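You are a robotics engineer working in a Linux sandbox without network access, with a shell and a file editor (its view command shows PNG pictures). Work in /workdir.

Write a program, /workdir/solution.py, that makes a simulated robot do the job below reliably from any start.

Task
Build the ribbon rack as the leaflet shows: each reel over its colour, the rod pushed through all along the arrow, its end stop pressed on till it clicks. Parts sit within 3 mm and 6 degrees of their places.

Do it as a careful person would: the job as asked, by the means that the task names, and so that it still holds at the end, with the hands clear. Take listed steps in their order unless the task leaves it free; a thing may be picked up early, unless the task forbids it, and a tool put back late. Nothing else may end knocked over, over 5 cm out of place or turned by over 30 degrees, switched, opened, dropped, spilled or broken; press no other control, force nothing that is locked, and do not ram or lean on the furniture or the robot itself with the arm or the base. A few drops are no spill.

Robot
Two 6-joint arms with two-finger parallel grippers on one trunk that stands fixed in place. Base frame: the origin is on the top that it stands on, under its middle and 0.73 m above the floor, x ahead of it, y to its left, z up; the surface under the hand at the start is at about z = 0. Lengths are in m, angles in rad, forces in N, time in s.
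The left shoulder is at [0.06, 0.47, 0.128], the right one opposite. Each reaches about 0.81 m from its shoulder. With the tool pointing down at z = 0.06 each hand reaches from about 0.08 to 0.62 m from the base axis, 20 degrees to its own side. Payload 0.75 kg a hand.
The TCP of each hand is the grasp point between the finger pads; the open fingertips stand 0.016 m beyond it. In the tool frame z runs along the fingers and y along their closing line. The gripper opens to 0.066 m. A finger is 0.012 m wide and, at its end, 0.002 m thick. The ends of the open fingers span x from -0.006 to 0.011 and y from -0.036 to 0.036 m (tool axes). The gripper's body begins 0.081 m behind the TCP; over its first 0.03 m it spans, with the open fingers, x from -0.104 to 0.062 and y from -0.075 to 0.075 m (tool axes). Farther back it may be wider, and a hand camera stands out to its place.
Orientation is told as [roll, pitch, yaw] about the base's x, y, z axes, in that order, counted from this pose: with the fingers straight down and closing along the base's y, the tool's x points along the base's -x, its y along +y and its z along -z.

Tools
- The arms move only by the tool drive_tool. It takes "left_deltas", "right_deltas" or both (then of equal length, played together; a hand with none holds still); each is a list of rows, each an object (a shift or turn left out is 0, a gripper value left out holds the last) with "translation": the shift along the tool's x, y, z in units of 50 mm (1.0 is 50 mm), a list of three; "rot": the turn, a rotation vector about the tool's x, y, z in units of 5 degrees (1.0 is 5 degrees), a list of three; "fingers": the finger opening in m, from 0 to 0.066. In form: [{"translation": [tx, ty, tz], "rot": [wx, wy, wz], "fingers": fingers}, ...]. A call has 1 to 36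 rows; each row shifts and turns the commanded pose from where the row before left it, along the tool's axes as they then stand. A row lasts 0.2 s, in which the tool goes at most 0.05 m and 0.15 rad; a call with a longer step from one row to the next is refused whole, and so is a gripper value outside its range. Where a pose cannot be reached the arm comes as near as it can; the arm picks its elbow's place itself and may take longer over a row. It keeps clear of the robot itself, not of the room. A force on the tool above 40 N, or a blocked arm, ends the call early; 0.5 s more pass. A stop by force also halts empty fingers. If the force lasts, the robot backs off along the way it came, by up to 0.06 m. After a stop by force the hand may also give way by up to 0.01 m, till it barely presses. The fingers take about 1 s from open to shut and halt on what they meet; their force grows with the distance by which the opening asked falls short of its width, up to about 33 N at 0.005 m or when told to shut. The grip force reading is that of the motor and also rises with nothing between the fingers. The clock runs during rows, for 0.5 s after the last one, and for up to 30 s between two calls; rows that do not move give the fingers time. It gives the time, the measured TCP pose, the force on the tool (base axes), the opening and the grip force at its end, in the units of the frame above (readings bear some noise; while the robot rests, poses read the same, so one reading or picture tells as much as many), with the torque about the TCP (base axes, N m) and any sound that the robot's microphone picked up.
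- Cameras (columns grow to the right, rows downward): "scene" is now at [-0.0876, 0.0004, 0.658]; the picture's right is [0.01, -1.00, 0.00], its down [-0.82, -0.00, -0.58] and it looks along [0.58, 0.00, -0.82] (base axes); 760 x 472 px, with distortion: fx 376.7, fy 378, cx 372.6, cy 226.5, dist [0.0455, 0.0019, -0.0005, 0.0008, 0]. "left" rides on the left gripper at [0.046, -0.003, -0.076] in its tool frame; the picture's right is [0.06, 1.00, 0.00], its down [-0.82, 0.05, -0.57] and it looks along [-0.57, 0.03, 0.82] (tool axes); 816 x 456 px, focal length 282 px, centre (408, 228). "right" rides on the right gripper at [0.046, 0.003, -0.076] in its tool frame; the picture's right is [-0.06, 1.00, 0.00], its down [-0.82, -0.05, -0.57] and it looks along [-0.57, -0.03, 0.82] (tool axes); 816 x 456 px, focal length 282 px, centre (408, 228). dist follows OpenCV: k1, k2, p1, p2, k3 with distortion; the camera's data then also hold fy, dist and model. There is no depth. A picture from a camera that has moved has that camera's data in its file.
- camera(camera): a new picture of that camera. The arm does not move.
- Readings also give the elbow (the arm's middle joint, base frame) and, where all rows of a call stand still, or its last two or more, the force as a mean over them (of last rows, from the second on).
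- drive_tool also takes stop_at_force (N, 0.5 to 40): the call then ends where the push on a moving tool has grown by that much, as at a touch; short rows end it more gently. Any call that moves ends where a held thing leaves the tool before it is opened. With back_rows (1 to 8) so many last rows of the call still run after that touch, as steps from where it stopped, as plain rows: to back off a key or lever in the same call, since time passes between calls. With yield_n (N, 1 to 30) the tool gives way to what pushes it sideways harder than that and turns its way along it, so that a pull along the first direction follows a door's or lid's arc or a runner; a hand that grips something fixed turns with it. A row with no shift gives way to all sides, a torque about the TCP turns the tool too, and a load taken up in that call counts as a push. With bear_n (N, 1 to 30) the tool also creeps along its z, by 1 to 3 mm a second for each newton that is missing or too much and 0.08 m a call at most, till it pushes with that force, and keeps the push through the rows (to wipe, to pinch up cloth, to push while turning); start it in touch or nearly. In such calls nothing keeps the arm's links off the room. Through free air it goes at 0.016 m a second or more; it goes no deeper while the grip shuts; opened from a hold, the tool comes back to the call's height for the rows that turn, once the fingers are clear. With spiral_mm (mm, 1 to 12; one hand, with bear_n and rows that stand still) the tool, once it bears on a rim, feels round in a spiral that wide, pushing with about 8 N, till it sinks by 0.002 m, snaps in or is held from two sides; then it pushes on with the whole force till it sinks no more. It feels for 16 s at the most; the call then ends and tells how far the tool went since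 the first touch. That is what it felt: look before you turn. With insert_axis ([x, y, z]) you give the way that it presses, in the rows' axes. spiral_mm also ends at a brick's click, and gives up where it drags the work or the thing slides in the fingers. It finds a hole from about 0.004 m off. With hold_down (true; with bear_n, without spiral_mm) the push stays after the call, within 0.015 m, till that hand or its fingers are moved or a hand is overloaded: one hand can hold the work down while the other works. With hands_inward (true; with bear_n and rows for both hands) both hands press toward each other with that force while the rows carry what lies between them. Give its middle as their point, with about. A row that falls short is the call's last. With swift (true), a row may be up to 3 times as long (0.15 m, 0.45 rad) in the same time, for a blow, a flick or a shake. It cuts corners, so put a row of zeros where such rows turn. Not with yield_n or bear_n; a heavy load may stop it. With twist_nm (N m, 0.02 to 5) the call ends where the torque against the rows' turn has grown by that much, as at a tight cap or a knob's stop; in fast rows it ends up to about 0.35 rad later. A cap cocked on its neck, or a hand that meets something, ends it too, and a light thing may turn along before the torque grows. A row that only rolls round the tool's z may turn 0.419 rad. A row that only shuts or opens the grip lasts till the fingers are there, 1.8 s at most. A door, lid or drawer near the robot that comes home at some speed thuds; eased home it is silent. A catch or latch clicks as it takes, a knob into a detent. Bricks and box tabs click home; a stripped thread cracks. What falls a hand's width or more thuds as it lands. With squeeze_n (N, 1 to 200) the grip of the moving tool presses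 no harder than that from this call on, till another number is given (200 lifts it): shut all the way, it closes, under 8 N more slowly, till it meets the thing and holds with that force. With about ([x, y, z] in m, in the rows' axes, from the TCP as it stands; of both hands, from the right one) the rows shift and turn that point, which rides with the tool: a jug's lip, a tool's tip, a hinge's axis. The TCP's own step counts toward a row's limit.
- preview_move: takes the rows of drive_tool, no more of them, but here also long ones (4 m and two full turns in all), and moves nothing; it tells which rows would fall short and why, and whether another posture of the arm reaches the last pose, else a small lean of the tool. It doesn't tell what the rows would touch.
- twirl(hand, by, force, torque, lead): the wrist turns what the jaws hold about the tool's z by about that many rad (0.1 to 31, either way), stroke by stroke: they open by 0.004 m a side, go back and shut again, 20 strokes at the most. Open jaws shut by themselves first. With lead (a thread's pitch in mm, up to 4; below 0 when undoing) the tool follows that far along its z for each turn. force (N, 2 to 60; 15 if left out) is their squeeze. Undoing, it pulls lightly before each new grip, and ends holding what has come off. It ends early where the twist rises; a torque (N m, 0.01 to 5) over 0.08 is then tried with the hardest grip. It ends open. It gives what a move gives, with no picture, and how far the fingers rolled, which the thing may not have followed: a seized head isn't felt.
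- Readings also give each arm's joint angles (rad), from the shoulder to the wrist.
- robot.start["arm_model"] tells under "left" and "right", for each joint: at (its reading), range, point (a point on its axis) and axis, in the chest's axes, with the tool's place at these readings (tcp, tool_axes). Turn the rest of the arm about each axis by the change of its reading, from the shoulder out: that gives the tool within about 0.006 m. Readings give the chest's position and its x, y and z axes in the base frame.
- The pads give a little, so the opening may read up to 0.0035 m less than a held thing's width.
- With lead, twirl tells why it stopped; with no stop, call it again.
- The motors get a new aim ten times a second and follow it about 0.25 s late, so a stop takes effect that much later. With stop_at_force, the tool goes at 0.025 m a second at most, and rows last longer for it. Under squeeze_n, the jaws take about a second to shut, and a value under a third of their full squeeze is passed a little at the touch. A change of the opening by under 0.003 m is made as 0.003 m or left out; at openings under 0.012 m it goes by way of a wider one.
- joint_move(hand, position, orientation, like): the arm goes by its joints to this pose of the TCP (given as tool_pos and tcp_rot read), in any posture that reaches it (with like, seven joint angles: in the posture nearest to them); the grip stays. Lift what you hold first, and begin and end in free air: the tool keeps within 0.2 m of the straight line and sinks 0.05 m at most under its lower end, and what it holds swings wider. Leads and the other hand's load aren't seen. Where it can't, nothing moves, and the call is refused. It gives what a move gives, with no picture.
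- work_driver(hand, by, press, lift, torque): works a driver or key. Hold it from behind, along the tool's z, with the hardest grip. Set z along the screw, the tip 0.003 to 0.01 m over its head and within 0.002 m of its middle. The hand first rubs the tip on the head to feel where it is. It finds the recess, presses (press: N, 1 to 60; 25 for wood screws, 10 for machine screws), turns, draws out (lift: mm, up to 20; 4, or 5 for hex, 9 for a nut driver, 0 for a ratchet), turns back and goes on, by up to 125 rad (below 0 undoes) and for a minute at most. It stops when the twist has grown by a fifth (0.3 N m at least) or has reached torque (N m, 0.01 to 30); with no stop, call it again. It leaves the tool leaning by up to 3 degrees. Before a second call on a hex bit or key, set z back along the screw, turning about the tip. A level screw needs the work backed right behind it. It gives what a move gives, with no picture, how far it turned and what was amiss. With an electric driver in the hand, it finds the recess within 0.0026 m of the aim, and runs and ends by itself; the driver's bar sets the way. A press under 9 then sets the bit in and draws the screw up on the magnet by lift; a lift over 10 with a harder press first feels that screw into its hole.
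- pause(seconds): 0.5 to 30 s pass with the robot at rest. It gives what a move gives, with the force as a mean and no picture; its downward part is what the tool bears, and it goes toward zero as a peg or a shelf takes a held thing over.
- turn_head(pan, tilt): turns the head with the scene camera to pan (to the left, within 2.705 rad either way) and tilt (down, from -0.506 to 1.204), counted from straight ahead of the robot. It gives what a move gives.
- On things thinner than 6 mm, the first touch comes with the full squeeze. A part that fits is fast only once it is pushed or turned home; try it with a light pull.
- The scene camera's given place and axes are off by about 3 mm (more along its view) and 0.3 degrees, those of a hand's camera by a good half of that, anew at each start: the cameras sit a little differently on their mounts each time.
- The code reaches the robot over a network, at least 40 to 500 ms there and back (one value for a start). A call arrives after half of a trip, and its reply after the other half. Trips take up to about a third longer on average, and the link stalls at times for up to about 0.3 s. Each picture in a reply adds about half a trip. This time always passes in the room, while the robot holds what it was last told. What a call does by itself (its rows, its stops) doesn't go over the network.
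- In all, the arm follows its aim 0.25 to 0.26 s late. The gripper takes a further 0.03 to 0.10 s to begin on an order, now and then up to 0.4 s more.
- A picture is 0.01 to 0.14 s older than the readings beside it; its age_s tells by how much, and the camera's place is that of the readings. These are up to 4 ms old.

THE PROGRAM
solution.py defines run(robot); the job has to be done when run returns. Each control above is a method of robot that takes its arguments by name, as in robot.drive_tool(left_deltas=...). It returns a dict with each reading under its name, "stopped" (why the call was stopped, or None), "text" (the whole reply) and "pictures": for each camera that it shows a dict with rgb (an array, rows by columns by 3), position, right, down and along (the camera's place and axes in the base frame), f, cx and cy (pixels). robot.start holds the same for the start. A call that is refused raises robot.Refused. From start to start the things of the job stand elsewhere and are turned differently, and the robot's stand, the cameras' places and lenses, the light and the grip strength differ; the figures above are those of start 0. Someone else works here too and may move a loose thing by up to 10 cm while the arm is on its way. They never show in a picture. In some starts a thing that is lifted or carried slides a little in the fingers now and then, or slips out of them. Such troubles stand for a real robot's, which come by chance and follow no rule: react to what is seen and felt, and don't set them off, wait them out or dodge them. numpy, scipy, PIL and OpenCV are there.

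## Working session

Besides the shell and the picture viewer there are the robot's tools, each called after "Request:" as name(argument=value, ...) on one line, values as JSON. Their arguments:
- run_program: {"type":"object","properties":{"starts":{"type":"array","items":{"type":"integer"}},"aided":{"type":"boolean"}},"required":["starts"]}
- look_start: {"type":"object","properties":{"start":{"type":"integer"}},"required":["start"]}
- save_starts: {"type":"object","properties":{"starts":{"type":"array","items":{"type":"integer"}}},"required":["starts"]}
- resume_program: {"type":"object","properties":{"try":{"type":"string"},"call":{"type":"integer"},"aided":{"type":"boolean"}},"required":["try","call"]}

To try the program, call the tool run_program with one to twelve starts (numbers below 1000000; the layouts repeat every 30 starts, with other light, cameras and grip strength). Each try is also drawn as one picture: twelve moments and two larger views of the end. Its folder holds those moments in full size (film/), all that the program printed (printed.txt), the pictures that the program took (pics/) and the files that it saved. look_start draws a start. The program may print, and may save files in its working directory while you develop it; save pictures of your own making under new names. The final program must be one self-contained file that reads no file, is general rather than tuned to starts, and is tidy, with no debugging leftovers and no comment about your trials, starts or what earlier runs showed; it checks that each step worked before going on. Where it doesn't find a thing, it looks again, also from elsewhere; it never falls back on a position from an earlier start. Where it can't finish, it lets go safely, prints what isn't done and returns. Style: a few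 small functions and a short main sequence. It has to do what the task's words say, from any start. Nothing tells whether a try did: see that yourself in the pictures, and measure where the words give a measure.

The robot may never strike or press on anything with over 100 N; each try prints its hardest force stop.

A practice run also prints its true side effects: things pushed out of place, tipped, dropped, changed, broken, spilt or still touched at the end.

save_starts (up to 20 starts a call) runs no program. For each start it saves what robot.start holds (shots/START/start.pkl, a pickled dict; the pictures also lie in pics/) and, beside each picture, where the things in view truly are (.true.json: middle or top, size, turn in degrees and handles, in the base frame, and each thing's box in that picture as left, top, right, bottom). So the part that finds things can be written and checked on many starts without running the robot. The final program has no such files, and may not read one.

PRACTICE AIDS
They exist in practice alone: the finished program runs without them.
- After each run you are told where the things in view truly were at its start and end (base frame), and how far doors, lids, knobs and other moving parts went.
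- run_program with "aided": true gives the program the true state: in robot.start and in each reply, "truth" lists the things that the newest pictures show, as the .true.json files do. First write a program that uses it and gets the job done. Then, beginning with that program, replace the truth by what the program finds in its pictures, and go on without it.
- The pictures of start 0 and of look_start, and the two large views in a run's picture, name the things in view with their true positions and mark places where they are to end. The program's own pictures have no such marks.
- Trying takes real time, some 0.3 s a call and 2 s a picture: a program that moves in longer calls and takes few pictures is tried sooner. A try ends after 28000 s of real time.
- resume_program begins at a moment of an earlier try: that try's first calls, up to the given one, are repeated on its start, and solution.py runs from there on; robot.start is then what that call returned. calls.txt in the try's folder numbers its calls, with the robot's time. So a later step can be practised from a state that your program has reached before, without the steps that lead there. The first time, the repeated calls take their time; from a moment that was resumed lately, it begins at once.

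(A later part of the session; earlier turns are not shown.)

```bash
cd /workdir && cat src/60_handling* src/70_steps*
```

```text
# ---------------------------------------------------------------- picking and placing

FLIPS = np.eye(4), turn(z=180)
BETWEEN_PADS = 1, 0, 1, 0, 1, 0
SNUG, LOOSE = (1, 1, 0.3, 1, 1, 1), (4, 4, 0.5, 0.5, 0.5, 4)


def lean(pitch):
    """A tool that closes along y and points down and, by the pitch, along x; its camera is on the side of -x."""
    return turn(y=-pitch) @ DOWN


Way = namedtuple('Way', 'cost grip width taken_as put_as tilt', defaults=[(0, 0)])


def worth(hand, way):
    """The least room that a way of moving a part leaves the arm, less the way's own cost."""
    poses = [way.taken_as, way.put_as] + [way.put_as @ turn(*way.tilt)] * any(way.tilt)
    return min(hand.margin(shift(z=z) @ pose @ way.grip) for pose in poses for z in (0, 0.095)) - way.cost


def crowding(hand, part, way):
    """A cost for fingers that come within 3 mm of the table or of other things, and for the hand within 12 mm."""
    fingers = np.vstack([(FINGER_POINTS + (0, way.width / 2 + 5, 0)) * (1, side, 1) for side in (-1, 1)]) * MM
    gaps = [3 * MM]
    for tool in (way.taken_as @ way.grip, way.put_as @ way.grip):
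        near = [b for b in hand.world if b is not part and norm(b.pose[:3, 3] - tool[:3, 3]) < b.shape.radius + 0.13]
        for points, spare in ((apply(tool, fingers), 0), (apply(tool, HAND_BULK), 9 * MM)):
            gaps += [gap - spare for gap in (points[:, 2].min(), *(b.distance(points) for b in near))]
    return 3 * (3 - min(gaps) / MM)


def best_way(hand, part, ways):
    for way in sorted(ways, key=lambda way: crowding(hand, part, way) - worth(hand, way))[:20]:
        hand.grip(way.width + 16)
        if all(hand.reaches(hand.as_read(pose @ way.grip)) for pose in (way.taken_as, way.put_as)):
            note(' WAY', hand.side, worth(hand, way), way.cost, crowding(hand, part, way), way.width, hand.inverse(way.taken_as @ way.grip).round().tolist(), hand.inverse(way.put_as @ way.grip).round().tolist())  # dev
            return way
        note(' refused', worth(hand, way))  # dev
    raise Trouble(f'the {hand.side} arm finds no way to reach the {part.name} and its place')


def backed(tool, distance):
    """This tool pose, drawn back (mm) as steeply as it can go without moving along its closing line."""
    way = np.array([0, 0, 1]) - tool[2, 1] * tool[:3, 1]
    return step(*way * distance / norm(way)) @ tool


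def grasp(hand, part, way, clear, slack=None, gap=10):
    """Comes down on a part from so far (mm) above its grip and shuts the fingers on it."""
    part.pose, grip, width = way.taken_as, way.grip, way.width
    hand.grip(width + 24)
    hand.fly(step(z=25 + 30 * abs((part.pose @ grip)[2, 1])) @ backed(part.pose @ grip, clear))
    hand.sight(part.on, FIRST_LOOK)
    hand.move(backed(part.pose @ grip, clear + 5))
    view = hand.sight(part.on)
    if not hand.measure(view, part, slack or (LOOSE if part.loose else SNUG)):
        shot(hand, view, 'missing')  # dev
        part.missing = True
        raise Lost(f'the {part.name} is not where it was')
    shot(hand, view, 'pick')  # dev
    goal = part.pose @ grip
    hand.grip(width + gap)
    hand.settle(backed(goal, clear), goal, (2, 1.5, 3, 1, 1, 1), tries=4)
    hand.sink(goal, pace=0.005)
    note('  at part', between(part.pose, hand.pose @ inv(grip)))  # dev
    hand.grip(0)
    if not -4 < hand.opening / MM - width < 0.8:
        raise Lost(f'the {part.name} was not gripped')
    hand.load, hand.way, part.on, part.loose, part.missing = part, way, None, False, False
    hand.hold = from_twist(between(hand.pose, goal) * BETWEEN_PADS) @ inv(grip)
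    note('  hold', hand.opening * 1000, between(inv(grip), hand.hold))  # dev


def pick(hand, part, ways, clear, **options):
    """Takes a part in the best of these ways, unless the hand has it already, and returns that way."""
    if hand.load is not part:
        grasp(hand, part, best_way(hand, part, ways), clear, **options)
        hand.feel(step(z=15) @ hand.pose, pace=0.004)
        hand.move(hand.raised(hand.pose))
    return hand.way


def let_go(hand, support, opening):
    part, hand.load = hand.load, None
    hand.grip(opening)
    part.on = support
    hand.feel(backed(hand.pose, 12), pace=0.003)
    hand.move(backed(hand.pose, 30))


def withdraw(hand):
    """Takes a hand up and away, with its load if it still has one."""
    if not hand.holds():
        if hand.load:
            hand.load.missing, hand.load = True, None
        hand.grip(hand.opening / MM + 10)
    hand.feel(backed(hand.pose, 12), pace=0.003)
    hand.park()


def tilted(seat, corner, offset, tilt):
    """A pose off the seat by a shift (mm), and turned about a corner of the part."""
    return seat @ step(*np.add(corner, offset)) @ turn(*tilt) @ inv(step(*corner))


def insert(hand, base, path, within, slip, short, tries=3):
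    """Leads the load along a path into its seat. Tells whether it got to within so much (mm) of the path's end."""
    part = hand.load
    hand.fly(hand.carrying(step(z=25) @ path[0]))
    hand.measure(hand.sight(base, FIRST_LOOK), part, slip)
    for attempt in range(tries):
        hand.move(hand.carrying(step(z=4) @ path[0]), pace=0.008)
        view = hand.sight(base)
        hand.measure(view, part, np.multiply(slip, 1 + attempt))
        shot(hand, view, 'above')  # dev
        hand.settle(hand.carrying(path[0]), hand.carrying(path[1]), within, hand.hold)
        lower = hand.sink(hand.carrying(path[1]))
        if path[2:]:
            hand.feel(*[lower @ hand.carrying(pose) for pose in path[2:]])
        view = hand.sight(base)
        hand.measure(view, part, slip)
        shot(hand, view, 'in')  # dev
        note(' INSERT', part.name, attempt, between(path[-1], part.pose), hand.force)  # dev
        if part.pose[2, 3] < path[-1][2, 3] + short * MM:
            return True
        hand.feel(step(z=15) @ hand.pose, pace=0.004)
    return False


def check_seated(hand, part, seat, slack):
    part.pose, part.loose = seat, True
    view = hand.sight(part.on)
    seen, miss = hand.measure(view, part, slack), between(seat, part.pose)
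    note(' SEATED', part.name, seen, miss)  # dev
    shot(hand, view, 'seated')  # dev
    if not seen or norm(miss[:3]) > 3 * MM or norm(miss[3:]) > 5:
        raise Trouble(f'the {part.name} does not sit right')
    part.pose, part.loose = seat, False


def sits(part, seat):
    return part.on is not None and not part.loose and norm(part.pose[:3, 3] - seat[:3, 3]) < MM


def make_way(worker):
    if worker.mate.pose[1, 3] * worker.mate.sign < 0.3:
        worker.mate.park()


def deliver(hands, part, base, seat, free_seats, ways, move):
    """Brings a part to its seat with one hand or, where none reaches both, by way of a free seat."""
    def value(plan):
        return min(max(worth(hand, way) for way in ways(a, b)) for hand, a, b in plan) - 7 * len(plan)
    for hand in hands:
        if hand.load is part:
            move(hand, part, base, seat)
    if sits(part, seat):
        return
    plans = [[(hand, part.pose, seat)] for hand in hands]
    first, second = sorted(hands, key=lambda hand: norm(hand.shoulder - part.pose[:3, 3]))
    plan = max(plans + [[(first, part.pose, via), (second, via, seat)] for via in free_seats], key=value)
    note('PLAN', part.name, [(hand.side, round(max(worth(hand, way) for way in ways(a, b))), round((inv(base.pose) @ b)[0, 3] * 1000)) for hand, a, b in plan])  # dev
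    for hand, _, goal in plan:
        make_way(hand)
        move(hand, part, base, goal)


# ---------------------------------------------------------------- dividers and reels

def slot(base, x):
    return base.pose @ step(x, ROW, DECK - 12)


def cradle(base, x):
    return base.pose @ step(x, ROW, DECK + 29.3)


def divider_ways(pose, seat):
    grips = [(abs(pitch - 20) / 10, step(z=36) @ turn(z=90) @ lean(pitch), 12) for pitch in range(-30, 41, 10)]
    grips += [(9, step(z=36) @ lean(pitch), 46) for pitch in (-25, -10, 10, 25)]
    return [Way(*grip, pose @ a, seat @ b, (-5, 5)) for grip in grips for a in FLIPS for b in FLIPS]


def reel_ways(pose, seat):
    in_tray = pose[2, 3] < (DECK + 20) * MM
    return [Way(abs(pitch - 18) / 10 + abs(roll) / 30, step(0, -3, 20.5) @ turn(z=90) @ lean(pitch) @ step(-8, 0, -16), 24,
                pose @ a @ turn(x=roll), seat @ b)
            for pitch in range(2, 43, 8) for roll in ((-30, -15, 0) if in_tray else (0,)) for a in FLIPS for b in FLIPS]


def stand_on_deck(hand, base, part):
    """Sets a divider down in front of the slots, so that it can be taken anew."""
    x, _, _ = (inv(base.pose) @ hand.way.put_as)[:3, 3] / MM
    spots = [shift(*apply(base.pose, np.array([at, -33, DECK]) * MM) - hand.way.put_as[:3, 3]) @ hand.way.put_as
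             for at in sorted(CRADLES.values(), key=lambda at: abs(at - x))]
    spot = max(spots, key=lambda spot: min(hand.margin(hand.carrying(spot)), 8))
    hand.fly(hand.carrying(step(z=20) @ spot))
    hand.sink(hand.carrying(spot))
    let_go(hand, base, hand.way.width + 12)
    part.pose, part.loose = spot, True


def move_divider(hand, part, base, seat):
    way = pick(hand, part, divider_ways(part.pose, seat), 45, gap=12)
    path = [tilted(way.put_as, (6, 23, 0), offset, np.multiply(way.tilt, k)) for *offset, k in
            ((-1, -3, 21, 1), (-1, -3, 9, 1), (1.5, 2, 7, 1), (1, 1.5, 4, 0.4), (0, 0, 1, 0))]
    if not insert(hand, base, path, (0.8, 1.5, 3.5, 1, 1, 0.8), (1, 0.5, 0.2, 1, 0.5, 0.5), 4.5, tries=2):
        stand_on_deck(hand, base, part)
        raise Trouble('the divider does not go in')
    let_go(hand, base, way.width + 12)
    check_seated(hand, part, way.put_as, (1, 0.3, 2, 1, 1, 1))


def move_reel(hand, part, base, seat):
    way = pick(hand, part, reel_ways(part.pose, seat), 15)
    path = [way.put_as @ step(z=z) for z in (52, 3.5)]
    if not insert(hand, base, path, (0.7, 2, 3, 9, 1, 1), (1, 0.5, 0.5, 0.01, 0.5, 0.5), 13):
        raise Trouble(f'the {part.name} does not go in')
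    let_go(hand, base, 32)
    check_seated(hand, part, way.put_as, (1, 0.3, 2, 0.01, 1, 1))


def from_the_right(base, places):
    return sorted(places, key=lambda x: slot(base, x)[1, 3])


def set_divider(hands, kit, part, x, free):
    deliver(hands, part, kit.base, slot(kit.base, x), [slot(kit.base, at) for at in free], divider_ways, move_divider)


def set_reel(hands, kit, part, x, free):
    deliver(hands, part, kit.base, cradle(kit.base, x), [cradle(kit.base, at) for at in free], reel_ways, move_reel)
```

```bash
cd /workdir && cat src/75_rod* src/78_bar* src/90_main* dev.py build.py ed.py dry.py
```

```text
# ---------------------------------------------------------------- rod and end stop

HEAD, GRIP, THREAD, HALFWAY = -116, -50, 229, 150
ROUND, SHAFT = 21.6, 9.8
ROLLS = 0, -15, 15, -30, 30, -42, 42


def by_ends(hands, base):
    """The hand on the side of the arrow, and the other."""
    return sorted(hands, key=lambda hand: -hand.sign * base.pose[1, 0])


def rod_seat(base):
    return base.pose @ step(2.8, ROW, AXLE - 0.8) @ turn(z=180)


def threaded(base, depth, tip=0, head=6):
    """The rod with its tip so deep behind the first divider's face, and its two ends so much too high (mm)."""
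    return tilted(rod_seat(base), (125.5, 0, 0), (depth - THREAD, 0, tip), (0, np.degrees((head - tip) / 240)))


def tips_below(pitch, depth):
    """A leaning grip whose lowest fingertip corner reaches so far (mm) below the part's axis."""
    angle = np.radians(pitch)
    return lean(pitch) @ step(-2, 0, (depth - 6 * abs(np.sin(angle))) / np.cos(angle) - 15.7)


def round_ways(pose, seat, grip, pitches, depths, rolls=ROLLS, seat_rolls=(0,), width=ROUND):
    """Grips across a round part that lies along x; the hand may lean aside by any of the rolls to take it and to put it."""
    return [Way(abs(pitch - pitches[0]) / 8 + (abs(a) + abs(b)) / 10 + (depths[0] - depth) / 2,
                turn(x=b) @ grip @ tips_below(pitch, depth), width, pose @ turn(x=a - b), seat)
            for pitch in pitches for depth in depths for a in rolls for b in seat_rolls]


def threading_ways(hand, base, *choices):
    """Grips on the rod's shaft, dearer where they leave the hand little room at either end of its stroke."""
    ways = round_ways(hand.world.rod.pose, threaded(base, 0), step(GRIP), *choices, (0, -15, 15), SHAFT)
    rooms = [min(hand.margin(threaded(base, depth) @ way.grip) for depth in (-60, HALFWAY)) for way in ways]
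    return [way._replace(cost=way.cost + max(10 - room, 0)) for way, room in zip(ways, rooms)]


def lookouts(hand, base):
    """Poses from which a hand sees the arrow's end of the rack: from right above the axle, and from the robot's side."""
    side = -np.sign(base.pose[0, 1])
    above = [base.pose @ step(x, ROW, z) @ lean(pitch) for x in (20, -20, -60, -100, -140) for z, pitch in ((150, 20), (150, 35), (135, 45))]
    beside = [base.pose @ step(x, ROW + 100 * side, 100) @ turn(z=-side * yaw) @ lean(pitch)
              for x, yaw in ((60, 36), (20, 30), (-20, 26), (-60, 22)) for pitch in (45, 35)]
    return [max(poses, key=lambda pose: min(hand.margin(hand.raised(pose)), hand.margin(pose), 10)) for poses in (above, beside)]


def aim_rod(hand, base, slack):
    """The other hand looks where the rod is: sideways and lengthways from above, then its height from the side."""
    mate, rod, fixed = hand.mate, hand.load, 0.01
    mate.grip(66)
    slacks = (7, slack, fixed, fixed, fixed, slack / 4), (fixed, fixed, slack, fixed, slack / 4, fixed)
    for lookout, free in zip(lookouts(mate, base), slacks):
        mate.fly(lookout)
        hand.take(mate.reply)
        view = mate.sight(base, FIRST_LOOK)
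        seen = mate.measure(view, rod, free)
        shot(mate, view, 'rod', [rod])  # dev
        if not seen:
            raise Lost(f'the rod is not seen in the {hand.side} hand')
        hand.pose = hand.carrying(rod.pose)


def rod_depth(base, rod):
    return THREAD + between(rod_seat(base), rod.pose)[0] / MM


def push_rod(hand, base, depth, low):
    """Pushes the rod on, its tip aimed so low (mm). It ran freely if it kept up and the other hand saw the rack stay."""
    hand.feel(hand.carrying(threaded(base, depth, -low, 6 - depth / 57)), pace=0.003)
    before = base.pose
    hand.mate.measure(hand.mate.picture(), base, (7, 2, 0.01, 0.01, 0.01, 1))
    note(' PUSH', float(depth), between(before, base.pose), between(rod_seat(base), hand.load.pose), hand.force)  # dev
    return between(before, base.pose)[0] > -1.7 * MM and rod_depth(base, hand.load) > depth - 15


def enter_rod(hand, base):
    for attempt in range(4):
        for slack in (12, 3):
            hand.move(hand.carrying(threaded(base, -45, slack - 3, slack + 3)), pace=0.008)
            aim_rod(hand, base, slack)
        start, onward = (hand.carrying(threaded(base, depth)) for depth in (-9, 0))
        hand.settle(start, onward, (3, 1, 1, 9, 0.6, 0.6), hand.hold @ step(125.5))
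        if all(push_rod(hand, base, depth, low) for depth, low in ((4, 0), (12, 1), (20, 3))):
            return
    raise Trouble('the rod does not find the first hole')


def drive_rod(hand, base, end):
    """Pushes the rod on till it is so deep, or home. Where it catches, it is drawn back and led in lower."""
    rod = hand.load
    for low in range(5, 10):
        depth, free = rod_depth(base, rod), True
        while free and depth < end:
            depth = min(depth + (18 if depth < THREAD - 25 else 5), end)
            free = push_rod(hand, base, depth, low)
        if free or rod_depth(base, rod) > THREAD - 8:
            hand.feel(hand.carrying(threaded(base, rod_depth(base, rod), 0, 0)))
            return
        push_rod(hand, base, rod_depth(base, rod) - 15, low)
    raise Trouble('the rod does not go through')


def pass_rod(giver, base, rod):
    """Fetches the rod and holds it out over the rack, where the other hand takes it."""
    taker, side = giver.mate, -np.sign(base.pose[0, 1])
    shown = base.pose @ step(30, 60 * side, 135) @ turn(z=180)
    ways = round_ways(rod.pose, shown, step(38) @ turn(z=180), (45,), (10, 7, 4), width=SHAFT)
    make_way(giver)
    pick(giver, rod, ways, 25)
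    giver.fly(giver.carrying(shown))
    giver.sight(base, FIRST_LOOK)
    giver.move(giver.carrying(shown), pace=0.008)
    rod.on, rod.loose = base, True
    ways = threading_ways(taker, base, (33, 28, 40), (12,), (0, -15, 15))
    try:
        grasp(taker, rod, best_way(taker, rod, ways), 25, slack=(1, 5, 5, 0.01, 3, 2), gap=18)
    finally:
        rod.on = None
    giver.load = None
    giver.grip(30)
    giver.move(backed(giver.pose, 20), shift(*-0.06 * giver.pose[:3, 2]) @ backed(giver.pose, 20), pace=0.008)
    giver.park()


def thread_rod(hands, kit):
    """Holds the rod by its shaft, where it cannot sag in the fingers, and leads it in till the dividers bear it."""
    (hand, mate), base, rod = by_ends(hands, kit.base), kit.base, kit.rod
    if hand.load is not rod and (mate.load is rod or rod.pose[1, 3] * hand.sign < -0.05):
        pass_rod(mate, base, rod)
    make_way(hand)
    pick(hand, rod, threading_ways(hand, base, (28, 18, 38), (12, 8, 4), ROLLS), 25)
    hand.fly(hand.carrying(threaded(base, -60, 30, 30)))
    try:
        enter_rod(hand, base)
        drive_rod(hand, base, HALFWAY)
    except Trouble:
        if rod_depth(base, rod) > -10 and hand.holds():
            hand.feel(hand.carrying(threaded(base, -45)), pace=0.004)
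        raise
    depth = rod_depth(base, rod)
    let_go(hand, base, 24)
    rod.pose = threaded(base, depth, 0, 0)
    for part in (rod, *kit.reels):
        part.loose = True


def hold_head(hand, base, rod):
    ways = round_ways(rod.pose, rod_seat(base), step(HEAD - 1), (30, 20, 40), (10,), (0,))
    grasp(hand, rod, best_way(hand, rod, ways), 25, slack=(4, 0.5, 0.5, 0.01, 0.1, 0.2))
    rod.loose = True


def push_rod_home(hands, kit):
    (hand, mate), base, rod = by_ends(hands, kit.base), kit.base, kit.rod
    mate.fly(lookouts(mate, base)[1])
    mate.sight(base, FIRST_LOOK)
    hold_head(hand, base, rod)
    try:
        drive_rod(hand, base, THREAD + 22)
    finally:
        depth = min(rod_depth(base, rod), THREAD)
        let_go(hand, base, 34)
        rod.pose = threaded(base, depth, 0, 0)
    mate.park()


def lay_in_groove(hand, base, stop):
    """Lays the end stop where either hand can take it."""
    seats = [base.pose @ step(x, GROOVE, DECK + 10.7) @ turn(z=180) for x in (0, 30, -30, 60)]
    seat = max(seats, key=lambda seat: min(h.margin(seat @ lean(20 * -h.sign)) for h in (hand, hand.mate)))
    pick(hand, stop, round_ways(stop.pose, seat, step(), (10, 0, 20, -10, 30), (5.5,), (0,), (0, -15, 15)), 20)
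    if not insert(hand, base, [step(z=z) @ seat for z in (12, 0)], (3, 1, 3, 9, 2, 2), (1, 0.2, 1, 0.01, 1, 0.5), 2):
        raise Trouble('the end stop does not come to lie in the groove')
    let_go(hand, base, 28)
    stop.pose, stop.loose = seat, True


def stop_seat(base):
    return rod_seat(base) @ step(120.5)


def press_together(hands, relaxed, force):
    """The first hand pushes with this force and the second against it. Tells whether something clicked."""
    rows = {}
    for hand, q, sign in zip(hands, relaxed, (1, -1)):
        aims = [hand.forward(a) for a in np.linspace(hand.inverse(hand.aim), q + hand.strain(sign * force), 5)[1:]]
        rows[hand.side + '_deltas'], hand.aim = hand.rows(aims) + [{}], aims[-1]
    reply = hands[0].robot.drive_tool(**rows)
    for hand in hands:
        hand.take(reply)
        hand.aim, hand.goal = hand.reading if reply['stopped'] else hand.aim, hand.reading
    note(' PRESS', norm(force), reply.get('heard'), reply['stopped'], hands[0].force, hands[1].force)  # dev
    return bool(reply.get('heard'))


def press_stop(hand, base, stop):
    """Leads the stop onto the tip and presses, harder and harder, against the hand at the head till it clicks."""
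    hands, seat, slip = (hand, hand.mate), stop_seat(base), (1, 0.2, 1, 0.01, 1, 0.5)
    hand.fly(hand.carrying(seat @ step(45, 0, 30)))
    hand.measure(hand.sight(base, FIRST_LOOK), stop, slip)
    for attempt in range(4):
        hand.move(hand.carrying(seat @ step(32, 0, 12)), pace=0.008)
        view = hand.sight(base)
        hand.measure(view, stop, slip)
        shot(hand, view, 'before')  # dev
        hand.settle(hand.carrying(seat @ step(22)), hand.carrying(seat), (3, 1, 1, 9, 1.5, 1.5), hand.hold)
        hand.feel(hand.carrying(seat @ step(6)))
        relaxed = [h.inverse(h.aim) for h in hands]
        for force in (6, 11, 16, 20, 24, 28, 33):
            clicked = press_together(hands, relaxed, -force * seat[:3, 0])
            note('   at', between(seat, stop.pose))  # dev
            if clicked or between(seat, stop.pose)[0] > 9 * MM:
                break
        press_together(hands, relaxed, np.zeros(3))
        if clicked:
            return
        hand.feel(hand.carrying(seat @ step(30)), pace=0.004)
    raise Trouble('the end stop does not click')


def set_stop(hands, kit):
    """One hand holds the rod's head while the other presses the end stop on; the first brings it over, if need be."""
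    (mate, hand), base, rod, stop = by_ends(hands, kit.base), kit.base, kit.rod, kit.stop
    if mate.load is stop or (stop.on is not base and hand.load is not stop and stop.pose[1, 3] * hand.sign < -0.05):
        lay_in_groove(mate, base, stop)
    make_way(hand)
    seat, depth = stop_seat(base), 8 if stop.on is base else 5.5
    pick(hand, stop, round_ways(stop.pose, seat, turn(z=180), (30, 20, 40), (depth,), (0, 15, -15)), 20)
    hand.fly(hand.carrying(seat @ step(70, 0, 60)))
    hold_head(mate, base, rod)
    mate.load, rod.on = None, base
    press_stop(hand, base, stop)
    let_go(hand, base, 34)
    stop.pose, stop.loose = seat, True
    withdraw(mate)


# ---------------------------------------------------------------- guide bar and scale

GROOVE_DEPTH = 12


def bar_seat(base):
    return base.pose @ step(0, PEGS[0][1], DECK + 4)


def bar_ways(pose, seat):
    """Grips near one end, from where the camera sees along the bar to its other end."""
    return [Way(abs(pitch - 25) / 8 + (x + 100) / 8, step(x) @ tips_below(pitch, -2), 14, pose @ a, seat @ b)
            for x in (-100, -60) for pitch in range(-5, 46, 10) for a in FLIPS for b in FLIPS]


def move_bar(hand, bar, base, seat):
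    way = pick(hand, bar, bar_ways(bar.pose, seat), 20)
    path = [tilted(way.put_as, (-115, 0, 0), (0, 0, z), (0, -pitch)) for z, pitch in ((20, 1), (9, 1), (1, 0))]
    if not insert(hand, base, path, (1.2, 0.7, 2, 2, 0.6, 0.25), (1, 0.3, 1, 0.3, 1.5, 0.5), 3):
        raise Trouble('the guide bar does not go onto the pegs')
    let_go(hand, base, 22)
    check_seated(hand, bar, way.put_as, (0.5, 0.5, 1, 0.3, 1.5, 0.3))


def scale_seat(base):
    return base.pose @ step(0, GROOVE, DECK - GROOVE_DEPTH)


def scale_ways(pose, seat):
    """In its holder the scale shows its numbers to the robot; in the groove they have to face the rack's front."""
    back = seat[:3, 1] if norm(pose[:3, 3] - seat[:3, 3]) < 0.03 else (1, 0, 0)
    pose = max((pose @ flip for flip in FLIPS), key=lambda pose: pose[:3, 1] @ back)
    return [Way(abs(pitch - 15) / 8 + (x + 85) / 12, step(x, 0, 30) @ tips_below(pitch, 16), 3, pose @ a, seat @ a, (10 * a[1, 1], -4))
            for x in (-85, -50) for pitch in range(-5, 46, 10) for a in FLIPS]


def move_scale(hand, scale, base, seat):
    way = pick(hand, scale, scale_ways(scale.pose, seat), 25, gap=14)
    away = np.sign(way.tilt[0])
    path = [tilted(way.put_as, (-101.6, -1.45 * away, 0), (x, y * away, GROOVE_DEPTH + z), np.multiply(way.tilt, k))
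            for x, y, z, *k in ((4, -0.5, 6, 1, 1), (4, -0.5, -3, 1, 1), (-2, 0, -6, 0.2, 1), (-1.5, 0, -8, 0, 0.25), (0, 0, -11, 0, 0))]
    if not insert(hand, base, path, (2, 0.6, 2, 1, 0.6, 0.3), (1.5, 0.3, 1.5, 0.5, 3, 0.5), 8):
        raise Trouble('the scale does not go into the groove')
    let_go(hand, base, 12)
    check_seated(hand, scale, way.put_as, (0.5, 0.3, 2, 1, 1, 0.3))


def set_bar(hands, kit):
    deliver(hands, kit.bar, kit.base, bar_seat(kit.base), [], bar_ways, move_bar)


def set_scale(hands, kit):
    deliver(hands, kit.scale, kit.base, scale_seat(kit.base), [], scale_ways, move_scale)


# ---------------------------------------------------------------- the job

GLANCES = (0, 0), (0.3, 0.08), (-0.3, 0.08), (0, -0.15)
TRIES = 4


def survey(robot, kit, supports, near):
    """Finds these supports with the things on them, turning the head to look again where one is missed."""
    pan, tilt = robot.start['head pan, tilt']
    for glance, (aside, down) in enumerate(GLANCES):
        if glance:
            robot.turn_head(pan=pan + aside, tilt=tilt + down)
        view = Overview(robot.camera(camera='scene')['pictures']['scene'])
        supports = [support for support in supports if not kit.locate(view, support, near)]
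        overview(view, kit)  # dev
        if not supports:
            return
    raise Trouble(f'the {supports[0].name} is not found')


def go_home(hand):
    hand.take(hand.robot.joint_move(hand=hand.side, position=hand.home[:3, 3].tolist(), orientation=[0, 0, 0]))
    hand.aim = hand.goal = hand.home


def get_ready(robot, kit):
    hands = [Hand(robot, side, kit) for side in ('left', 'right')]
    hands[0].mate, hands[1].mate = hands[::-1]
    for hand in hands:
        go_home(hand)
        hand.calibrate()
    return hands


def recover(robot, hands, kit):
    """Takes the hands out of the way and looks anew where the things are."""
    for hand in sorted(hands, key=lambda hand: bool(hand.load)):
< truncated lines 336-344 >
..._replace(put_as=kit.base.pose @ inv(before) @ hand.way.put_as)


def steps(kit):
    """The leaflet's steps, each as its name, its function and what that needs besides the hands and the kit."""
    slots, cradles = from_the_right(kit.base, SLOTS), from_the_right(kit.base, CRADLES.values())
    dividers, reels = sorted(kit.dividers, key=lambda b: b.pose[1, 3]), {CRADLES[b.name]: b for b in kit.reels}
    return [*((f'divider {i + 1}', set_divider, dividers[i], x, slots[i + 1:]) for i, x in enumerate(slots)),
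            *((reels[x].name, set_reel, reels[x], x, cradles[i + 1:]) for i, x in enumerate(cradles)),
            ('threading the rod', thread_rod), ('pushing the rod home', push_rod_home), ('end stop', set_stop),
            ('guide bar', set_bar), ('scale', set_scale)]


def persist(robot, hands, kit, name, task, *needs):
    save(name, kit, hands)  # dev
    for tries_left in range(TRIES, 0, -1):
        try:
            return task(hands, kit, *needs)
        except (Trouble, robot.Refused) as trouble:
            print(f'{name}: {trouble}')
            note('TROUBLE', name, trouble)  # dev
            if tries_left == 1:
                raise
            save(f'{name} trouble{tries_left}', kit, hands)  # dev
            recover(robot, hands, kit)


def put_down(hand):
    """Lays the load on the barest spot of the table within the hand's reach."""
    load, others = hand.load, [b for b in hand.world if b is not hand.load]
    points = apply(load.pose, np.linspace(0, load.shape.corners[::5], 5).reshape(-1, 3))
    moves = [shift(*np.r_[(x, y * hand.sign) - load.pose[:2, 3], -points[:, 2].min()]) for x in np.arange(0.1, 0.6, 0.05) for y in np.arange(0.1, 0.5, 0.05)]
    best = max(moves, key=lambda move: min(hand.margin(move @ hand.pose) * 2 * MM,
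                                           *(b.distance(apply(move, points)) for b in others))) @ hand.pose
    hand.fly(step(z=25) @ best)
    hand.sink(best)
    let_go(hand, load, hand.way.width + 12)


def finish(robot, hands):
    for hand in hands:
        try:
            withdraw(hand)
            if hand.load:
                put_down(hand)
                hand.park()
        except (Trouble, robot.Refused) as trouble:
            print(f'The {hand.side} hand could not be taken clear: {trouble}')


def run(robot):
    robot = Counted(robot)  # dev
    kit, hands, todo = Kit(), [], [('the whole rack',)]
    try:
        hands = get_ready(robot, kit)
        survey(robot, kit, [b for b in kit if b.on is b], 1.0)
        todo = steps(kit)
        while todo:
            persist(robot, hands, kit, *todo[0])
            del todo[0]
    except (Trouble, robot.Refused) as trouble:
        print(f"Not done: {', '.join(name for name, *_ in todo)} ({trouble}).")
    finish(robot, hands)
import glob, pickle, time, json, sys
for _f in sorted(glob.glob('/workdir/src/*.py')):
    exec(compile(open(_f).read(), _f, 'exec'), globals())
np.set_printoptions(precision=3, suppress=True, linewidth=170)
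from mont import mont
def things(r):
    T = {}
    for t in r['truth']: T.setdefault(t['name'], []).append(t)
    return T
def flat(t): return shift(*t['centre'][:2]) @ turn(z=t['yaw'])
def tool_of(r, h):
    P = shift(*r[h+'_tool_pos']); P[:3,:3] = Rotation.from_euler('xyz', r[h+'_tcp_rot']).as_matrix() @ np.diag([-1.,1,-1]); return P
def mmdeg(t): return np.r_[t[:3]*1000, t[3:]].round(2)
def draw(view, bodies, others=(), s=1, spacing=3, raw=None):
    a = cv2.resize(np.uint8(view.rgb if raw is None else raw)[..., ::-1], None, fx=s, fy=s, interpolation=cv2.INTER_CUBIC)
    o = Outline(view, list(bodies), list(others), spacing); m = o.matches(view)
    for p, k in zip(view.project(o.points)[0], m):
        cv2.circle(a, tuple(np.int32(((p+.5)*s-.5)*16)), 10 if s > 1 else 6, (0, 255, 0) if k > .5 else (0, 255, 255) if k > .2 else (0, 0, 255), -1, cv2.LINE_AA, 4)
    return a
def snap(robot, state, cam, name):
    c = robot.camera(camera=cam)
    pickle.dump({'pic': c['pictures'][cam], 'truth': c.get('truth'), 'r': {k: v for k, v in state.items() if k not in ('pictures',)}, 'cam': cam}, open('%s.pkl' % name, 'wb'))
    return c
def P(xyz, yaw=0, pitch=0, roll=0): return shift(*xyz) @ turn(z=yaw) @ turn(y=pitch) @ turn(x=roll) @ DOWN
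def note(*a):
    out=[]
    for x in a:
        if isinstance(x, np.ndarray) and x.shape == (6,): out.append('['+' '.join('%.1f' % v for v in mmdeg(x))+']')
        elif isinstance(x, (float, np.floating)): out.append('%.2f' % x)
        else: out.append(str(x))
    with open('log.txt', 'a') as f: print(*out, file=f)
COUNT=[0]
def shot(hand, view, name, bodies=None, s=1):
    bodies = bodies or [b for b in hand.world if norm(b.pose[:3,3]-hand.pose[:3,3])<.2+b.shape.radius]
    cv2.imwrite('d%03d_%s.jpg' % (COUNT[0], name), draw(view, bodies, hand.clutter(bodies), s=s)); note('  [d%03d_%s call %d]' % (COUNT[0], name, CALLS[0])); COUNT[0]+=1
def true_world(start):
    T = things(start); W = {}
    W['base'] = Body('base', BASE, flat(T['rack base'][0]))
    c = np.array([t['centre'] for t in T['divider']]); m = c.mean(0); d = c[-1]-c[0]; yaw = np.degrees(np.arctan2(d[1], d[0]))
    W['divider tray'] = Body('divider tray', DIVIDER_TRAY, shift(*m[:2]) @ turn(z=yaw))
    for i in range(6): W['divider%d' % i] = Body('divider%d' % i, DIVIDER, W['divider tray'].pose @ shift((2.5-i)*.044, 0, .006))
    c = {k: np.array(T[k.replace(' reel',' ribbon reel')][0]['centre']) for k in RIBBONS}; yaw = T['red ribbon reel'][0]['yaw']-90
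    W['reel tray'] = Body('reel tray', REEL_TRAY, shift(*np.mean(list(c.values()), 0)[:2]) @ turn(z=yaw))
    for k in RIBBONS: W[k] = Body(k, REELS[k], shift(*c[k]) @ turn(z=yaw))
    t = T['reel rod'][0]; W['rod tray'] = Body('rod tray', ROD_TRAY, flat(t) @ turn(z=90)); W['rod'] = Body('rod', ROD, W['rod tray'].pose @ shift(z=.025))
    W['stop'] = Body('stop', STOP, W['rod tray'].pose @ shift(0, -.051, .016))
    W['bar'] = Body('bar', BAR, flat(T['guide bar'][0]))
    W['scale tray'] = Body('scale tray', SCALE_TRAY, flat(T['brass inch scale'][0])); W['scale'] = Body('scale', SCALE, W['scale tray'].pose @ shift(z=.004))
    for k, b in W.items():
        if k.startswith('divider'): b.on = W['divider tray']
        if k in RIBBONS: b.on = W['reel tray']
        if k in ('rod', 'stop'): b.on = W['rod tray']
        if k == 'scale': b.on = W['scale tray']
    return W
LOG=[]
_take=Arm.take
def take(self, reply):
    _take(self, reply)
_play=Arm.play_out
def play_out(self, aims, **o):
    try: _play(self, aims, **o)
    finally:
        LOG.append(dict(side=self.side, t=self.reply['time'], aim=self.inverse(aims[-1]), q=self.joints, f=self.force, m=np.array(self.reply[self.side+'_torque']), n=len(aims)))
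        if len(LOG) % 10 == 0: pickle.dump(LOG, open('log.pkl', 'wb'))
Arm.play_out=play_out
def truth_of(robot, name, near, cam='scene'):
    T = things(robot.camera(camera=cam)).get(name, [])
    return min(T, key=lambda t: norm(np.array(t['centre'])-near)) if T else None

CALLS=[0]
class Counted:
    def __init__(self, robot): self.r = robot; self.start = robot.start; self.Refused = robot.Refused
    def __getattr__(self, name):
        f = getattr(self.r, name)
        def g(**k):
            CALLS[0] += 1
            r = f(**k)
            if r.get('truth'):
                with open('truths.jsonl', 'a') as o: print(json.dumps([CALLS[0], k.get('camera'), r.get('time'), r['truth']], default=str), file=o)
            if r.get('heard'): note('   HEARD', CALLS[0], r['heard'])
            if r.get('stopped'): note('   STOPPED', CALLS[0], r['stopped'])
            return r
        return g
def begin(robot):
    W = true_world(robot.start); world = list(W.values())
    hands = [Hand(robot, side, world) for side in ('left', 'right')]
    hands[0].mate, hands[1].mate = hands[::-1]
    for a in hands:
        p = [.3, .4*a.sign, .26]
        a.take(robot.joint_move(hand=a.side, position=p, orientation=[0, 0, 0])); a.aim = P(p)
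        a.calibrate()
    return W, hands
def save(name, W, hands):
    r = hands[0].robot
    for h in hands: h.robot = None
    pickle.dump((W, hands, CALLS[0]), open(name.replace(' ', '_') + '.state', 'wb'))
    for h in hands: h.robot = r
    note('SAVED', name, 'after call', CALLS[0], 'time', max(h.reply['time'] for h in hands))
def load(path, robot):
    W, hands, CALLS[0] = pickle.load(open(path, 'rb'))
    for h in hands: h.robot = robot
    if not hasattr(W, 'leaflet'):
        import t31
        W.leaflet = Body('leaflet', LEAFLET, np.eye(4)); W.append(W.leaflet); W.locate(t31.scene(path.split('/')[-2]), W.leaflet)
        W.parts = [*W.dividers, *W.reels, W.rod, W.stop, W.bar, W.scale]
        for r in W.reels: r.name += ' reel'
        for h in hands: h.way = None
    hands[0].mate, hands[1].mate = hands[::-1]
    return W, hands

SIGHTS=[]
_sight=Hand.sight
def sight(self, support, *a, **k):
    v=_sight(self, support, *a, **k)
    SIGHTS.append((self.side, support.name, self.reading, self.pose, self.load and self.load.name)); pickle.dump(SIGHTS, open('sights.pkl','wb'))
    return v
Hand.sight=sight
def keep(hand, view, name):
    r=hand.robot; hand.robot=hand.mate.robot=None; sl=view.slopes; view.slopes=None; rgb=view.rgb; view.rgb=np.float16(rgb)
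    pickle.dump((hand, view), open(name+'.view','wb')); hand.robot=hand.mate.robot=r; view.slopes=sl; view.rgb=rgb
def reshape(W):
    for k, b in W.items():
        b.shape = DIVIDER if k[:-1] == 'divider' else REELS[k] if k in REELS else globals()[k.upper().replace(' ', '_')]
def true_in(robot, name, frame, cam):
    T = things(robot.camera(camera=cam)); t = T.get(name, [None])[0]
    if t: return (apply(inv(frame), t['centre'])*1000).round(1).tolist(), t.get('yaw'), t.get('tilt'), t.get('foot_top_z'), T.get('rack base', [{}])[0].get('centre')
def overview(view, kit):
    cv2.imwrite('d%03d_scene.jpg' % COUNT[0], draw(view, list(kit), [], s=2)); note('  [d%03d_scene call %d]' % (COUNT[0], CALLS[0])); COUNT[0]+=1
import glob, sys
text = ''.join(open(f).read() for f in sorted(glob.glob('/workdir/src/*.py')))
if 'dev' in sys.argv:
    open('/workdir/solution.py', 'w').write("import sys; sys.path.insert(0,'/workdir')\nfrom dev import *\n")
else:
    open('/workdir/solution.py', 'w').write(''.join(l for l in text.splitlines(True) if not l.rstrip().endswith('# dev')))
def sub(f,a,b):
    f='/workdir/src/'+f+'.py'; s=open(f).read(); assert s.count(a)==1,(f,a,s.count(a)); open(f,'w').write(s.replace(a,b))
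def cut(f,a,b,new):
    f='/workdir/src/'+f+'.py'; s=open(f).read(); i=s.index(a); j=s.index(b,i) if b else len(s); open(f,'w').write(s[:i]+new+s[j:])
from dev import *
import dev, os
from t12 import truth
OUT=[]
dev.note=lambda *a: OUT.append(a)
dev.shot=dev.save=lambda *a,**k: None
dev.SAG=dev.SAG*0; dev.PLAY=dev.PLAY*0
Arm.play_out=dev._play
class Fake:
    class Refused(Exception): pass
    def __init__(s, start): s.start=start; s.r={k:v for k,v in start.items()}; s.r['stopped']=None; s.r['text']=''; s.hands={}; s.worst={}; s.rows=0; s.info={}
    def put(s, side, P):
        s.r[side+'_tool_pos']=P[:3,3].tolist(); s.r[side+'_tcp_rot']=Rotation.from_matrix(P[:3,:3]@DOWN[:3,:3].T).as_euler('xyz').tolist()
    def joint_move(s, hand, position, orientation): s.put(hand, shift(*position)@DOWN); return dict(s.r)
    def preview_move(s, **k): return {'text':''}
    def low(s,k,v,info=''):
        if v<s.worst.get(k,99): s.worst[k]=v; s.info[(id(s.worst),k)]=info
    def drive_tool(s, **k):
        s.r['heard']='click' if len(k)>1 else None
        for side in ('left','right'):
            h=s.hands[side]; P=tool_of(s.r,side)
            for row in k.get(side+'_deltas',[]):
                s.rows+=1
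                if 'fingers' in row:
                    if row['fingers']>0: s.r[side+'_gripper_width']=row['fingers']
                    else: s.r[side+'_gripper_width']=(WIDTH[0]-1)*MM
                if 'rot' in row:
                    assert norm(row['translation'])<=1 and norm(row['rot'])*5<=8.59, row
                    P=P@from_twist(np.r_[np.array(row['translation'])*.05, np.array(row['rot'])*5])
                    pts=apply(P,HAND_BULK); s.low('room',h.room(P),'%s q%s z%.0f'%(side[0],h.inverse(P).round().astype(int).tolist(),P[2,3]/MM)); s.low('self',h.clearance(apply(P,HAND_CORNERS)))
                    if h.load: pts=np.vstack([pts,apply(P,np.linspace(0,apply(h.hold,h.load.shape.corners[::5]),8).reshape(-1,3))])
                    s.low('free',h.world.free_space(pts)/MM)
                    body=apply(P,HAND_BULK[HAND_BULK[:,2]<0])
                    d,n=min((b.distance(body),b.name) for b in h.world if b is not h.world.leaflet and b is not h.load and norm(b.pose[:3,3]-P[:3,3])<.25 or b is h.world.base); s.low('body',d/MM,'%s %s lean%.0f z%.0f'%(side[0],n,np.degrees(np.arccos(min(-P[2,2],1))),P[2,3]/MM))
                    m=apply(tool_of(s.r,h.mate.side),HAND_BULK); s.low('mate',norm(m[:,None]-apply(P,HAND_BULK),axis=2).min()/MM)
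            s.put(side,P)
        return dict(s.r)
WIDTH=[0]
_grasp=dev.grasp
def grasp(hand,part,way,*a,**k): WIDTH[0]=way.width; _grasp(hand,part,way,*a,**k)
dev.grasp=grasp
Hand.sight=lambda self,*a,**k: None
Hand.measure=lambda self,*a,**k: True
Hand.picture=lambda self: None
def world(s):
    st=pickle.load(open(f'shots/{s}/start.pkl','rb')); T=things({'truth':truth(s)})
    K=Kit(); W=true_world({'truth':truth(s)})
    for b,n in ((K.base,'base'),(K.bar,'bar'),(K.dividers[0].on,'divider tray'),(K.rod.on,'rod tray'),(K.scale.on,'scale tray'),(K.reels[0].on,'reel tray')):
        move_bodies(K.split(b)[0],np.eye(4),to_twist(W[n].pose))
    for r,n in zip(K.reels,RIBBONS): r.name,r.shape,r.pose=n,REELS[n],W[n].pose
    ok=K.locate(Overview(st['pictures']['scene']),K.leaflet)
    return st,K
if __name__=='__main__':
  for s in map(int,sys.argv[1:]):
    try: st,K=world(s)
    except KeyError as e: print(s,'no truth',e); continue
    R=Fake(st); hands=[Hand(R,side,K) for side in ('left','right')]; hands[0].mate,hands[1].mate=hands[::-1]; R.hands={h.side:h for h in hands}
    for h in hands: go_home(h)
    groups={}; t0=time.time()
    for name,task,*needs in steps(K):
        R.worst=groups.setdefault('div' if 'divider' in name else 'reel' if 'reel' in name else name.split()[0][:5],{})
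        try: task(hands,K,*needs)
        except Trouble as e: print(s,name,'TROUBLE',e); break
    R.worst=groups.setdefault('end',{}); finish(R,hands)
    lim=dict(room=5,self=3,free=20,body=12,mate=40)
    print(s,'leaf %.2f %.2f %.0f wall %.2f'%(*K.leaflet.pose[:2,3],heading(K.leaflet.pose),K.sides[0]),'rows',R.rows,'|',' '.join(f'{g}:'+','.join(f'{k}={v:.0f}({R.info[(id(w),k)]})' for k,v in w.items() if v<lim[k]) for g,w in groups.items() if any(v<lim[k] for k,v in w.items())),'| fly',sum(a[0]=='  FLY' for a in OUT),'%.0fs'%(time.time()-t0),flush=True)
    if os.environ.get('V'):
        for a in OUT:
            if a[0] in ('  FLY',' WAY','PLAN'): print(*[round(x,1) if isinstance(x,float) else x for x in a])
    OUT.clear()
```

```bash
cd /workdir && sed -n 30,55p src/90_main.py; cat tr.py mont.py; grep -n "INSERT\|SEATED\|TROUBLE\|SAVED" runs/046_start66/log.txt | head -60
```

```text
    hands[0].mate, hands[1].mate = hands[::-1]
    for hand in hands:
        go_home(hand)
        hand.calibrate()
    return hands


def recover(robot, hands, kit):
    """Takes the hands out of the way and looks anew where the things are."""
    for hand in sorted(hands, key=lambda hand: bool(hand.load)):
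        withdraw(hand)
        if not hand.load:
            go_home(hand)
    free, before = [b for b in kit.parts if all(b is not hand.load for hand in hands)], kit.base.pose
    wanted = [kit.base, *(b.on for b in free if b.on), *(b for b in free if b.missing)]
    survey(robot, kit, list(dict.fromkeys(wanted)), 0.15)
    for hand in hands:
        if hand.load:
            hand.way = hand.way._replace(put_as=kit.base.pose @ inv(before) @ hand.way.put_as)


def steps(kit):
    """The leaflet's steps, each as its name, its function and what that needs besides the hands and the kit."""
    slots, cradles = from_the_right(kit.base, SLOTS), from_the_right(kit.base, CRADLES.values())
    dividers, reels = sorted(kit.dividers, key=lambda b: b.pose[1, 3]), {CRADLES[b.name]: b for b in kit.reels}
    return [*((f'divider {i + 1}', set_divider, dividers[i], x, slots[i + 1:]) for i, x in enumerate(slots)),
"""tr.py run name lo hi : truth of a part in the rack's frame (mm), printed when it changes"""
import json, sys, numpy as np
run,name,lo,hi=sys.argv[1],sys.argv[2],int(sys.argv[3]),int(sys.argv[4]); base=None; last=None
for l in open(f'/workdir/runs/{run}/truths.jsonl'):
    c,cam,t,T=json.loads(l)
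    b=[x for x in T if x['name']=='rack base']
    if b: base=b[0]
    if lo<=c<=hi:
        a=np.radians(base['yaw']); out=[]
        for x in T:
            if x['name']==name:
                d=np.array(x['centre'])-base['centre']; out.append('(%.0f %.0f %.0f) yaw %.0f tilt %s z %s'%(1000*(d[0]*np.cos(a)+d[1]*np.sin(a)),1000*(-d[0]*np.sin(a)+d[1]*np.cos(a)),x['centre'][2]*1000,(x['yaw']-base['yaw']+180)%360-180,x.get('tilt'),x.get('foot_top_z')))
        s=' | '.join(out)+'  base %s'%base['centre'][:2]
        if s!=last and out: print(c,cam or '',s)
        last=s
import sys, cv2, pickle, numpy as np
def load(f):
    if f.endswith('.pkl'):
        d = pickle.load(open(f,'rb')); a = d['pic']['rgb'][..., ::-1]; cam = d.get('cam')
    else:
        a = cv2.imread(f); cam = 'scene' if 'scene' in f else 'h'
    return a
def mont(files, cols=2, scale=1.0, out='v/a.png', crop=None, rot=False):
    ims = []
    for f in files:
        a = load(f) if isinstance(f, str) else f
        if crop: a = a[crop[1]:crop[3], crop[0]:crop[2]]
        if rot: a = cv2.rotate(a, cv2.ROTATE_180)
        a = cv2.resize(a, None, fx=scale, fy=scale, interpolation=cv2.INTER_CUBIC if scale > 1 else cv2.INTER_AREA)
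        if isinstance(f, str): cv2.putText(a, f.split('/')[-1][:-4], (3, 14), 0, 0.5, (0, 255, 255), 1)
        ims.append(a)
    H = max(a.shape[0] for a in ims); W = max(a.shape[1] for a in ims)
    R = -(-len(ims)//cols)
    m = np.zeros((R*H, cols*W, 3), np.uint8)
    for i, a in enumerate(ims):
        m[i//cols*H:i//cols*H+a.shape[0], i%cols*W:i%cols*W+a.shape[1]] = a
    cv2.imwrite(out, m)
if __name__ == '__main__':
    import argparse
    p = argparse.ArgumentParser(); p.add_argument('files', nargs='+'); p.add_argument('-c', type=int, default=2); p.add_argument('-s', type=float, default=1); p.add_argument('-o', default='v/a.png'); p.add_argument('-k', type=int, nargs=4); p.add_argument('-r', action='store_true')
    a = p.parse_args(); mont(a.files, a.c, a.s, a.o, a.k, a.r)
16:SAVED divider 1 after call 5 time 3.80
37: INSERT divider 0 [0.6 -2.0 4.1 0.1 0.4 0.2] [ 2.6 -9.6  0.4]
40: SEATED divider True [0.5 0.0 -0.5 -0.2 -0.4 -0.1]
60: INSERT divider 0 [-0.6 5.7 6.4 0.6 0.5 -0.1] [ -5.4 -10.2  16.5]
68: INSERT divider 1 [-0.5 3.8 5.3 -0.1 0.4 -0.4] [-3.6 -7.2  7.7]
69:TROUBLE divider 1 the divider does not go in
70:SAVED divider 1 trouble4 after call 78 time 165.40
96: INSERT divider 0 [-0.6 6.5 7.2 0.7 0.7 -0.1] [-5.3 -9.2 15.3]
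105: INSERT divider 1 [-1.3 15.3 12.5 1.7 1.3 -0.8] [ -2.2 -10.7  20.6]
106:TROUBLE divider 1 the divider does not go in
107:SAVED divider 1 trouble3 after call 127 time 263.60
134: INSERT divider 0 [-0.1 0.6 5.3 -0.2 -0.1 -0.4] [-5.4 -9.5  7.1]
142: INSERT divider 1 [0.6 4.5 7.9 0.6 -0.0 -0.2] [-5.6 -8.4  9.9]
143:TROUBLE divider 1 the divider does not go in
144:SAVED divider 1 trouble2 after call 172 time 356.60
171: INSERT divider 0 [-2.1 0.3 10.2 0.2 0.1 0.1] [ -8.9 -10.5  13.9]
179: INSERT divider 1 [-0.4 -1.2 9.4 -0.2 -0.3 0.1] [-10.5 -13.3  15.4]
180:TROUBLE divider 1 the divider does not go in
```

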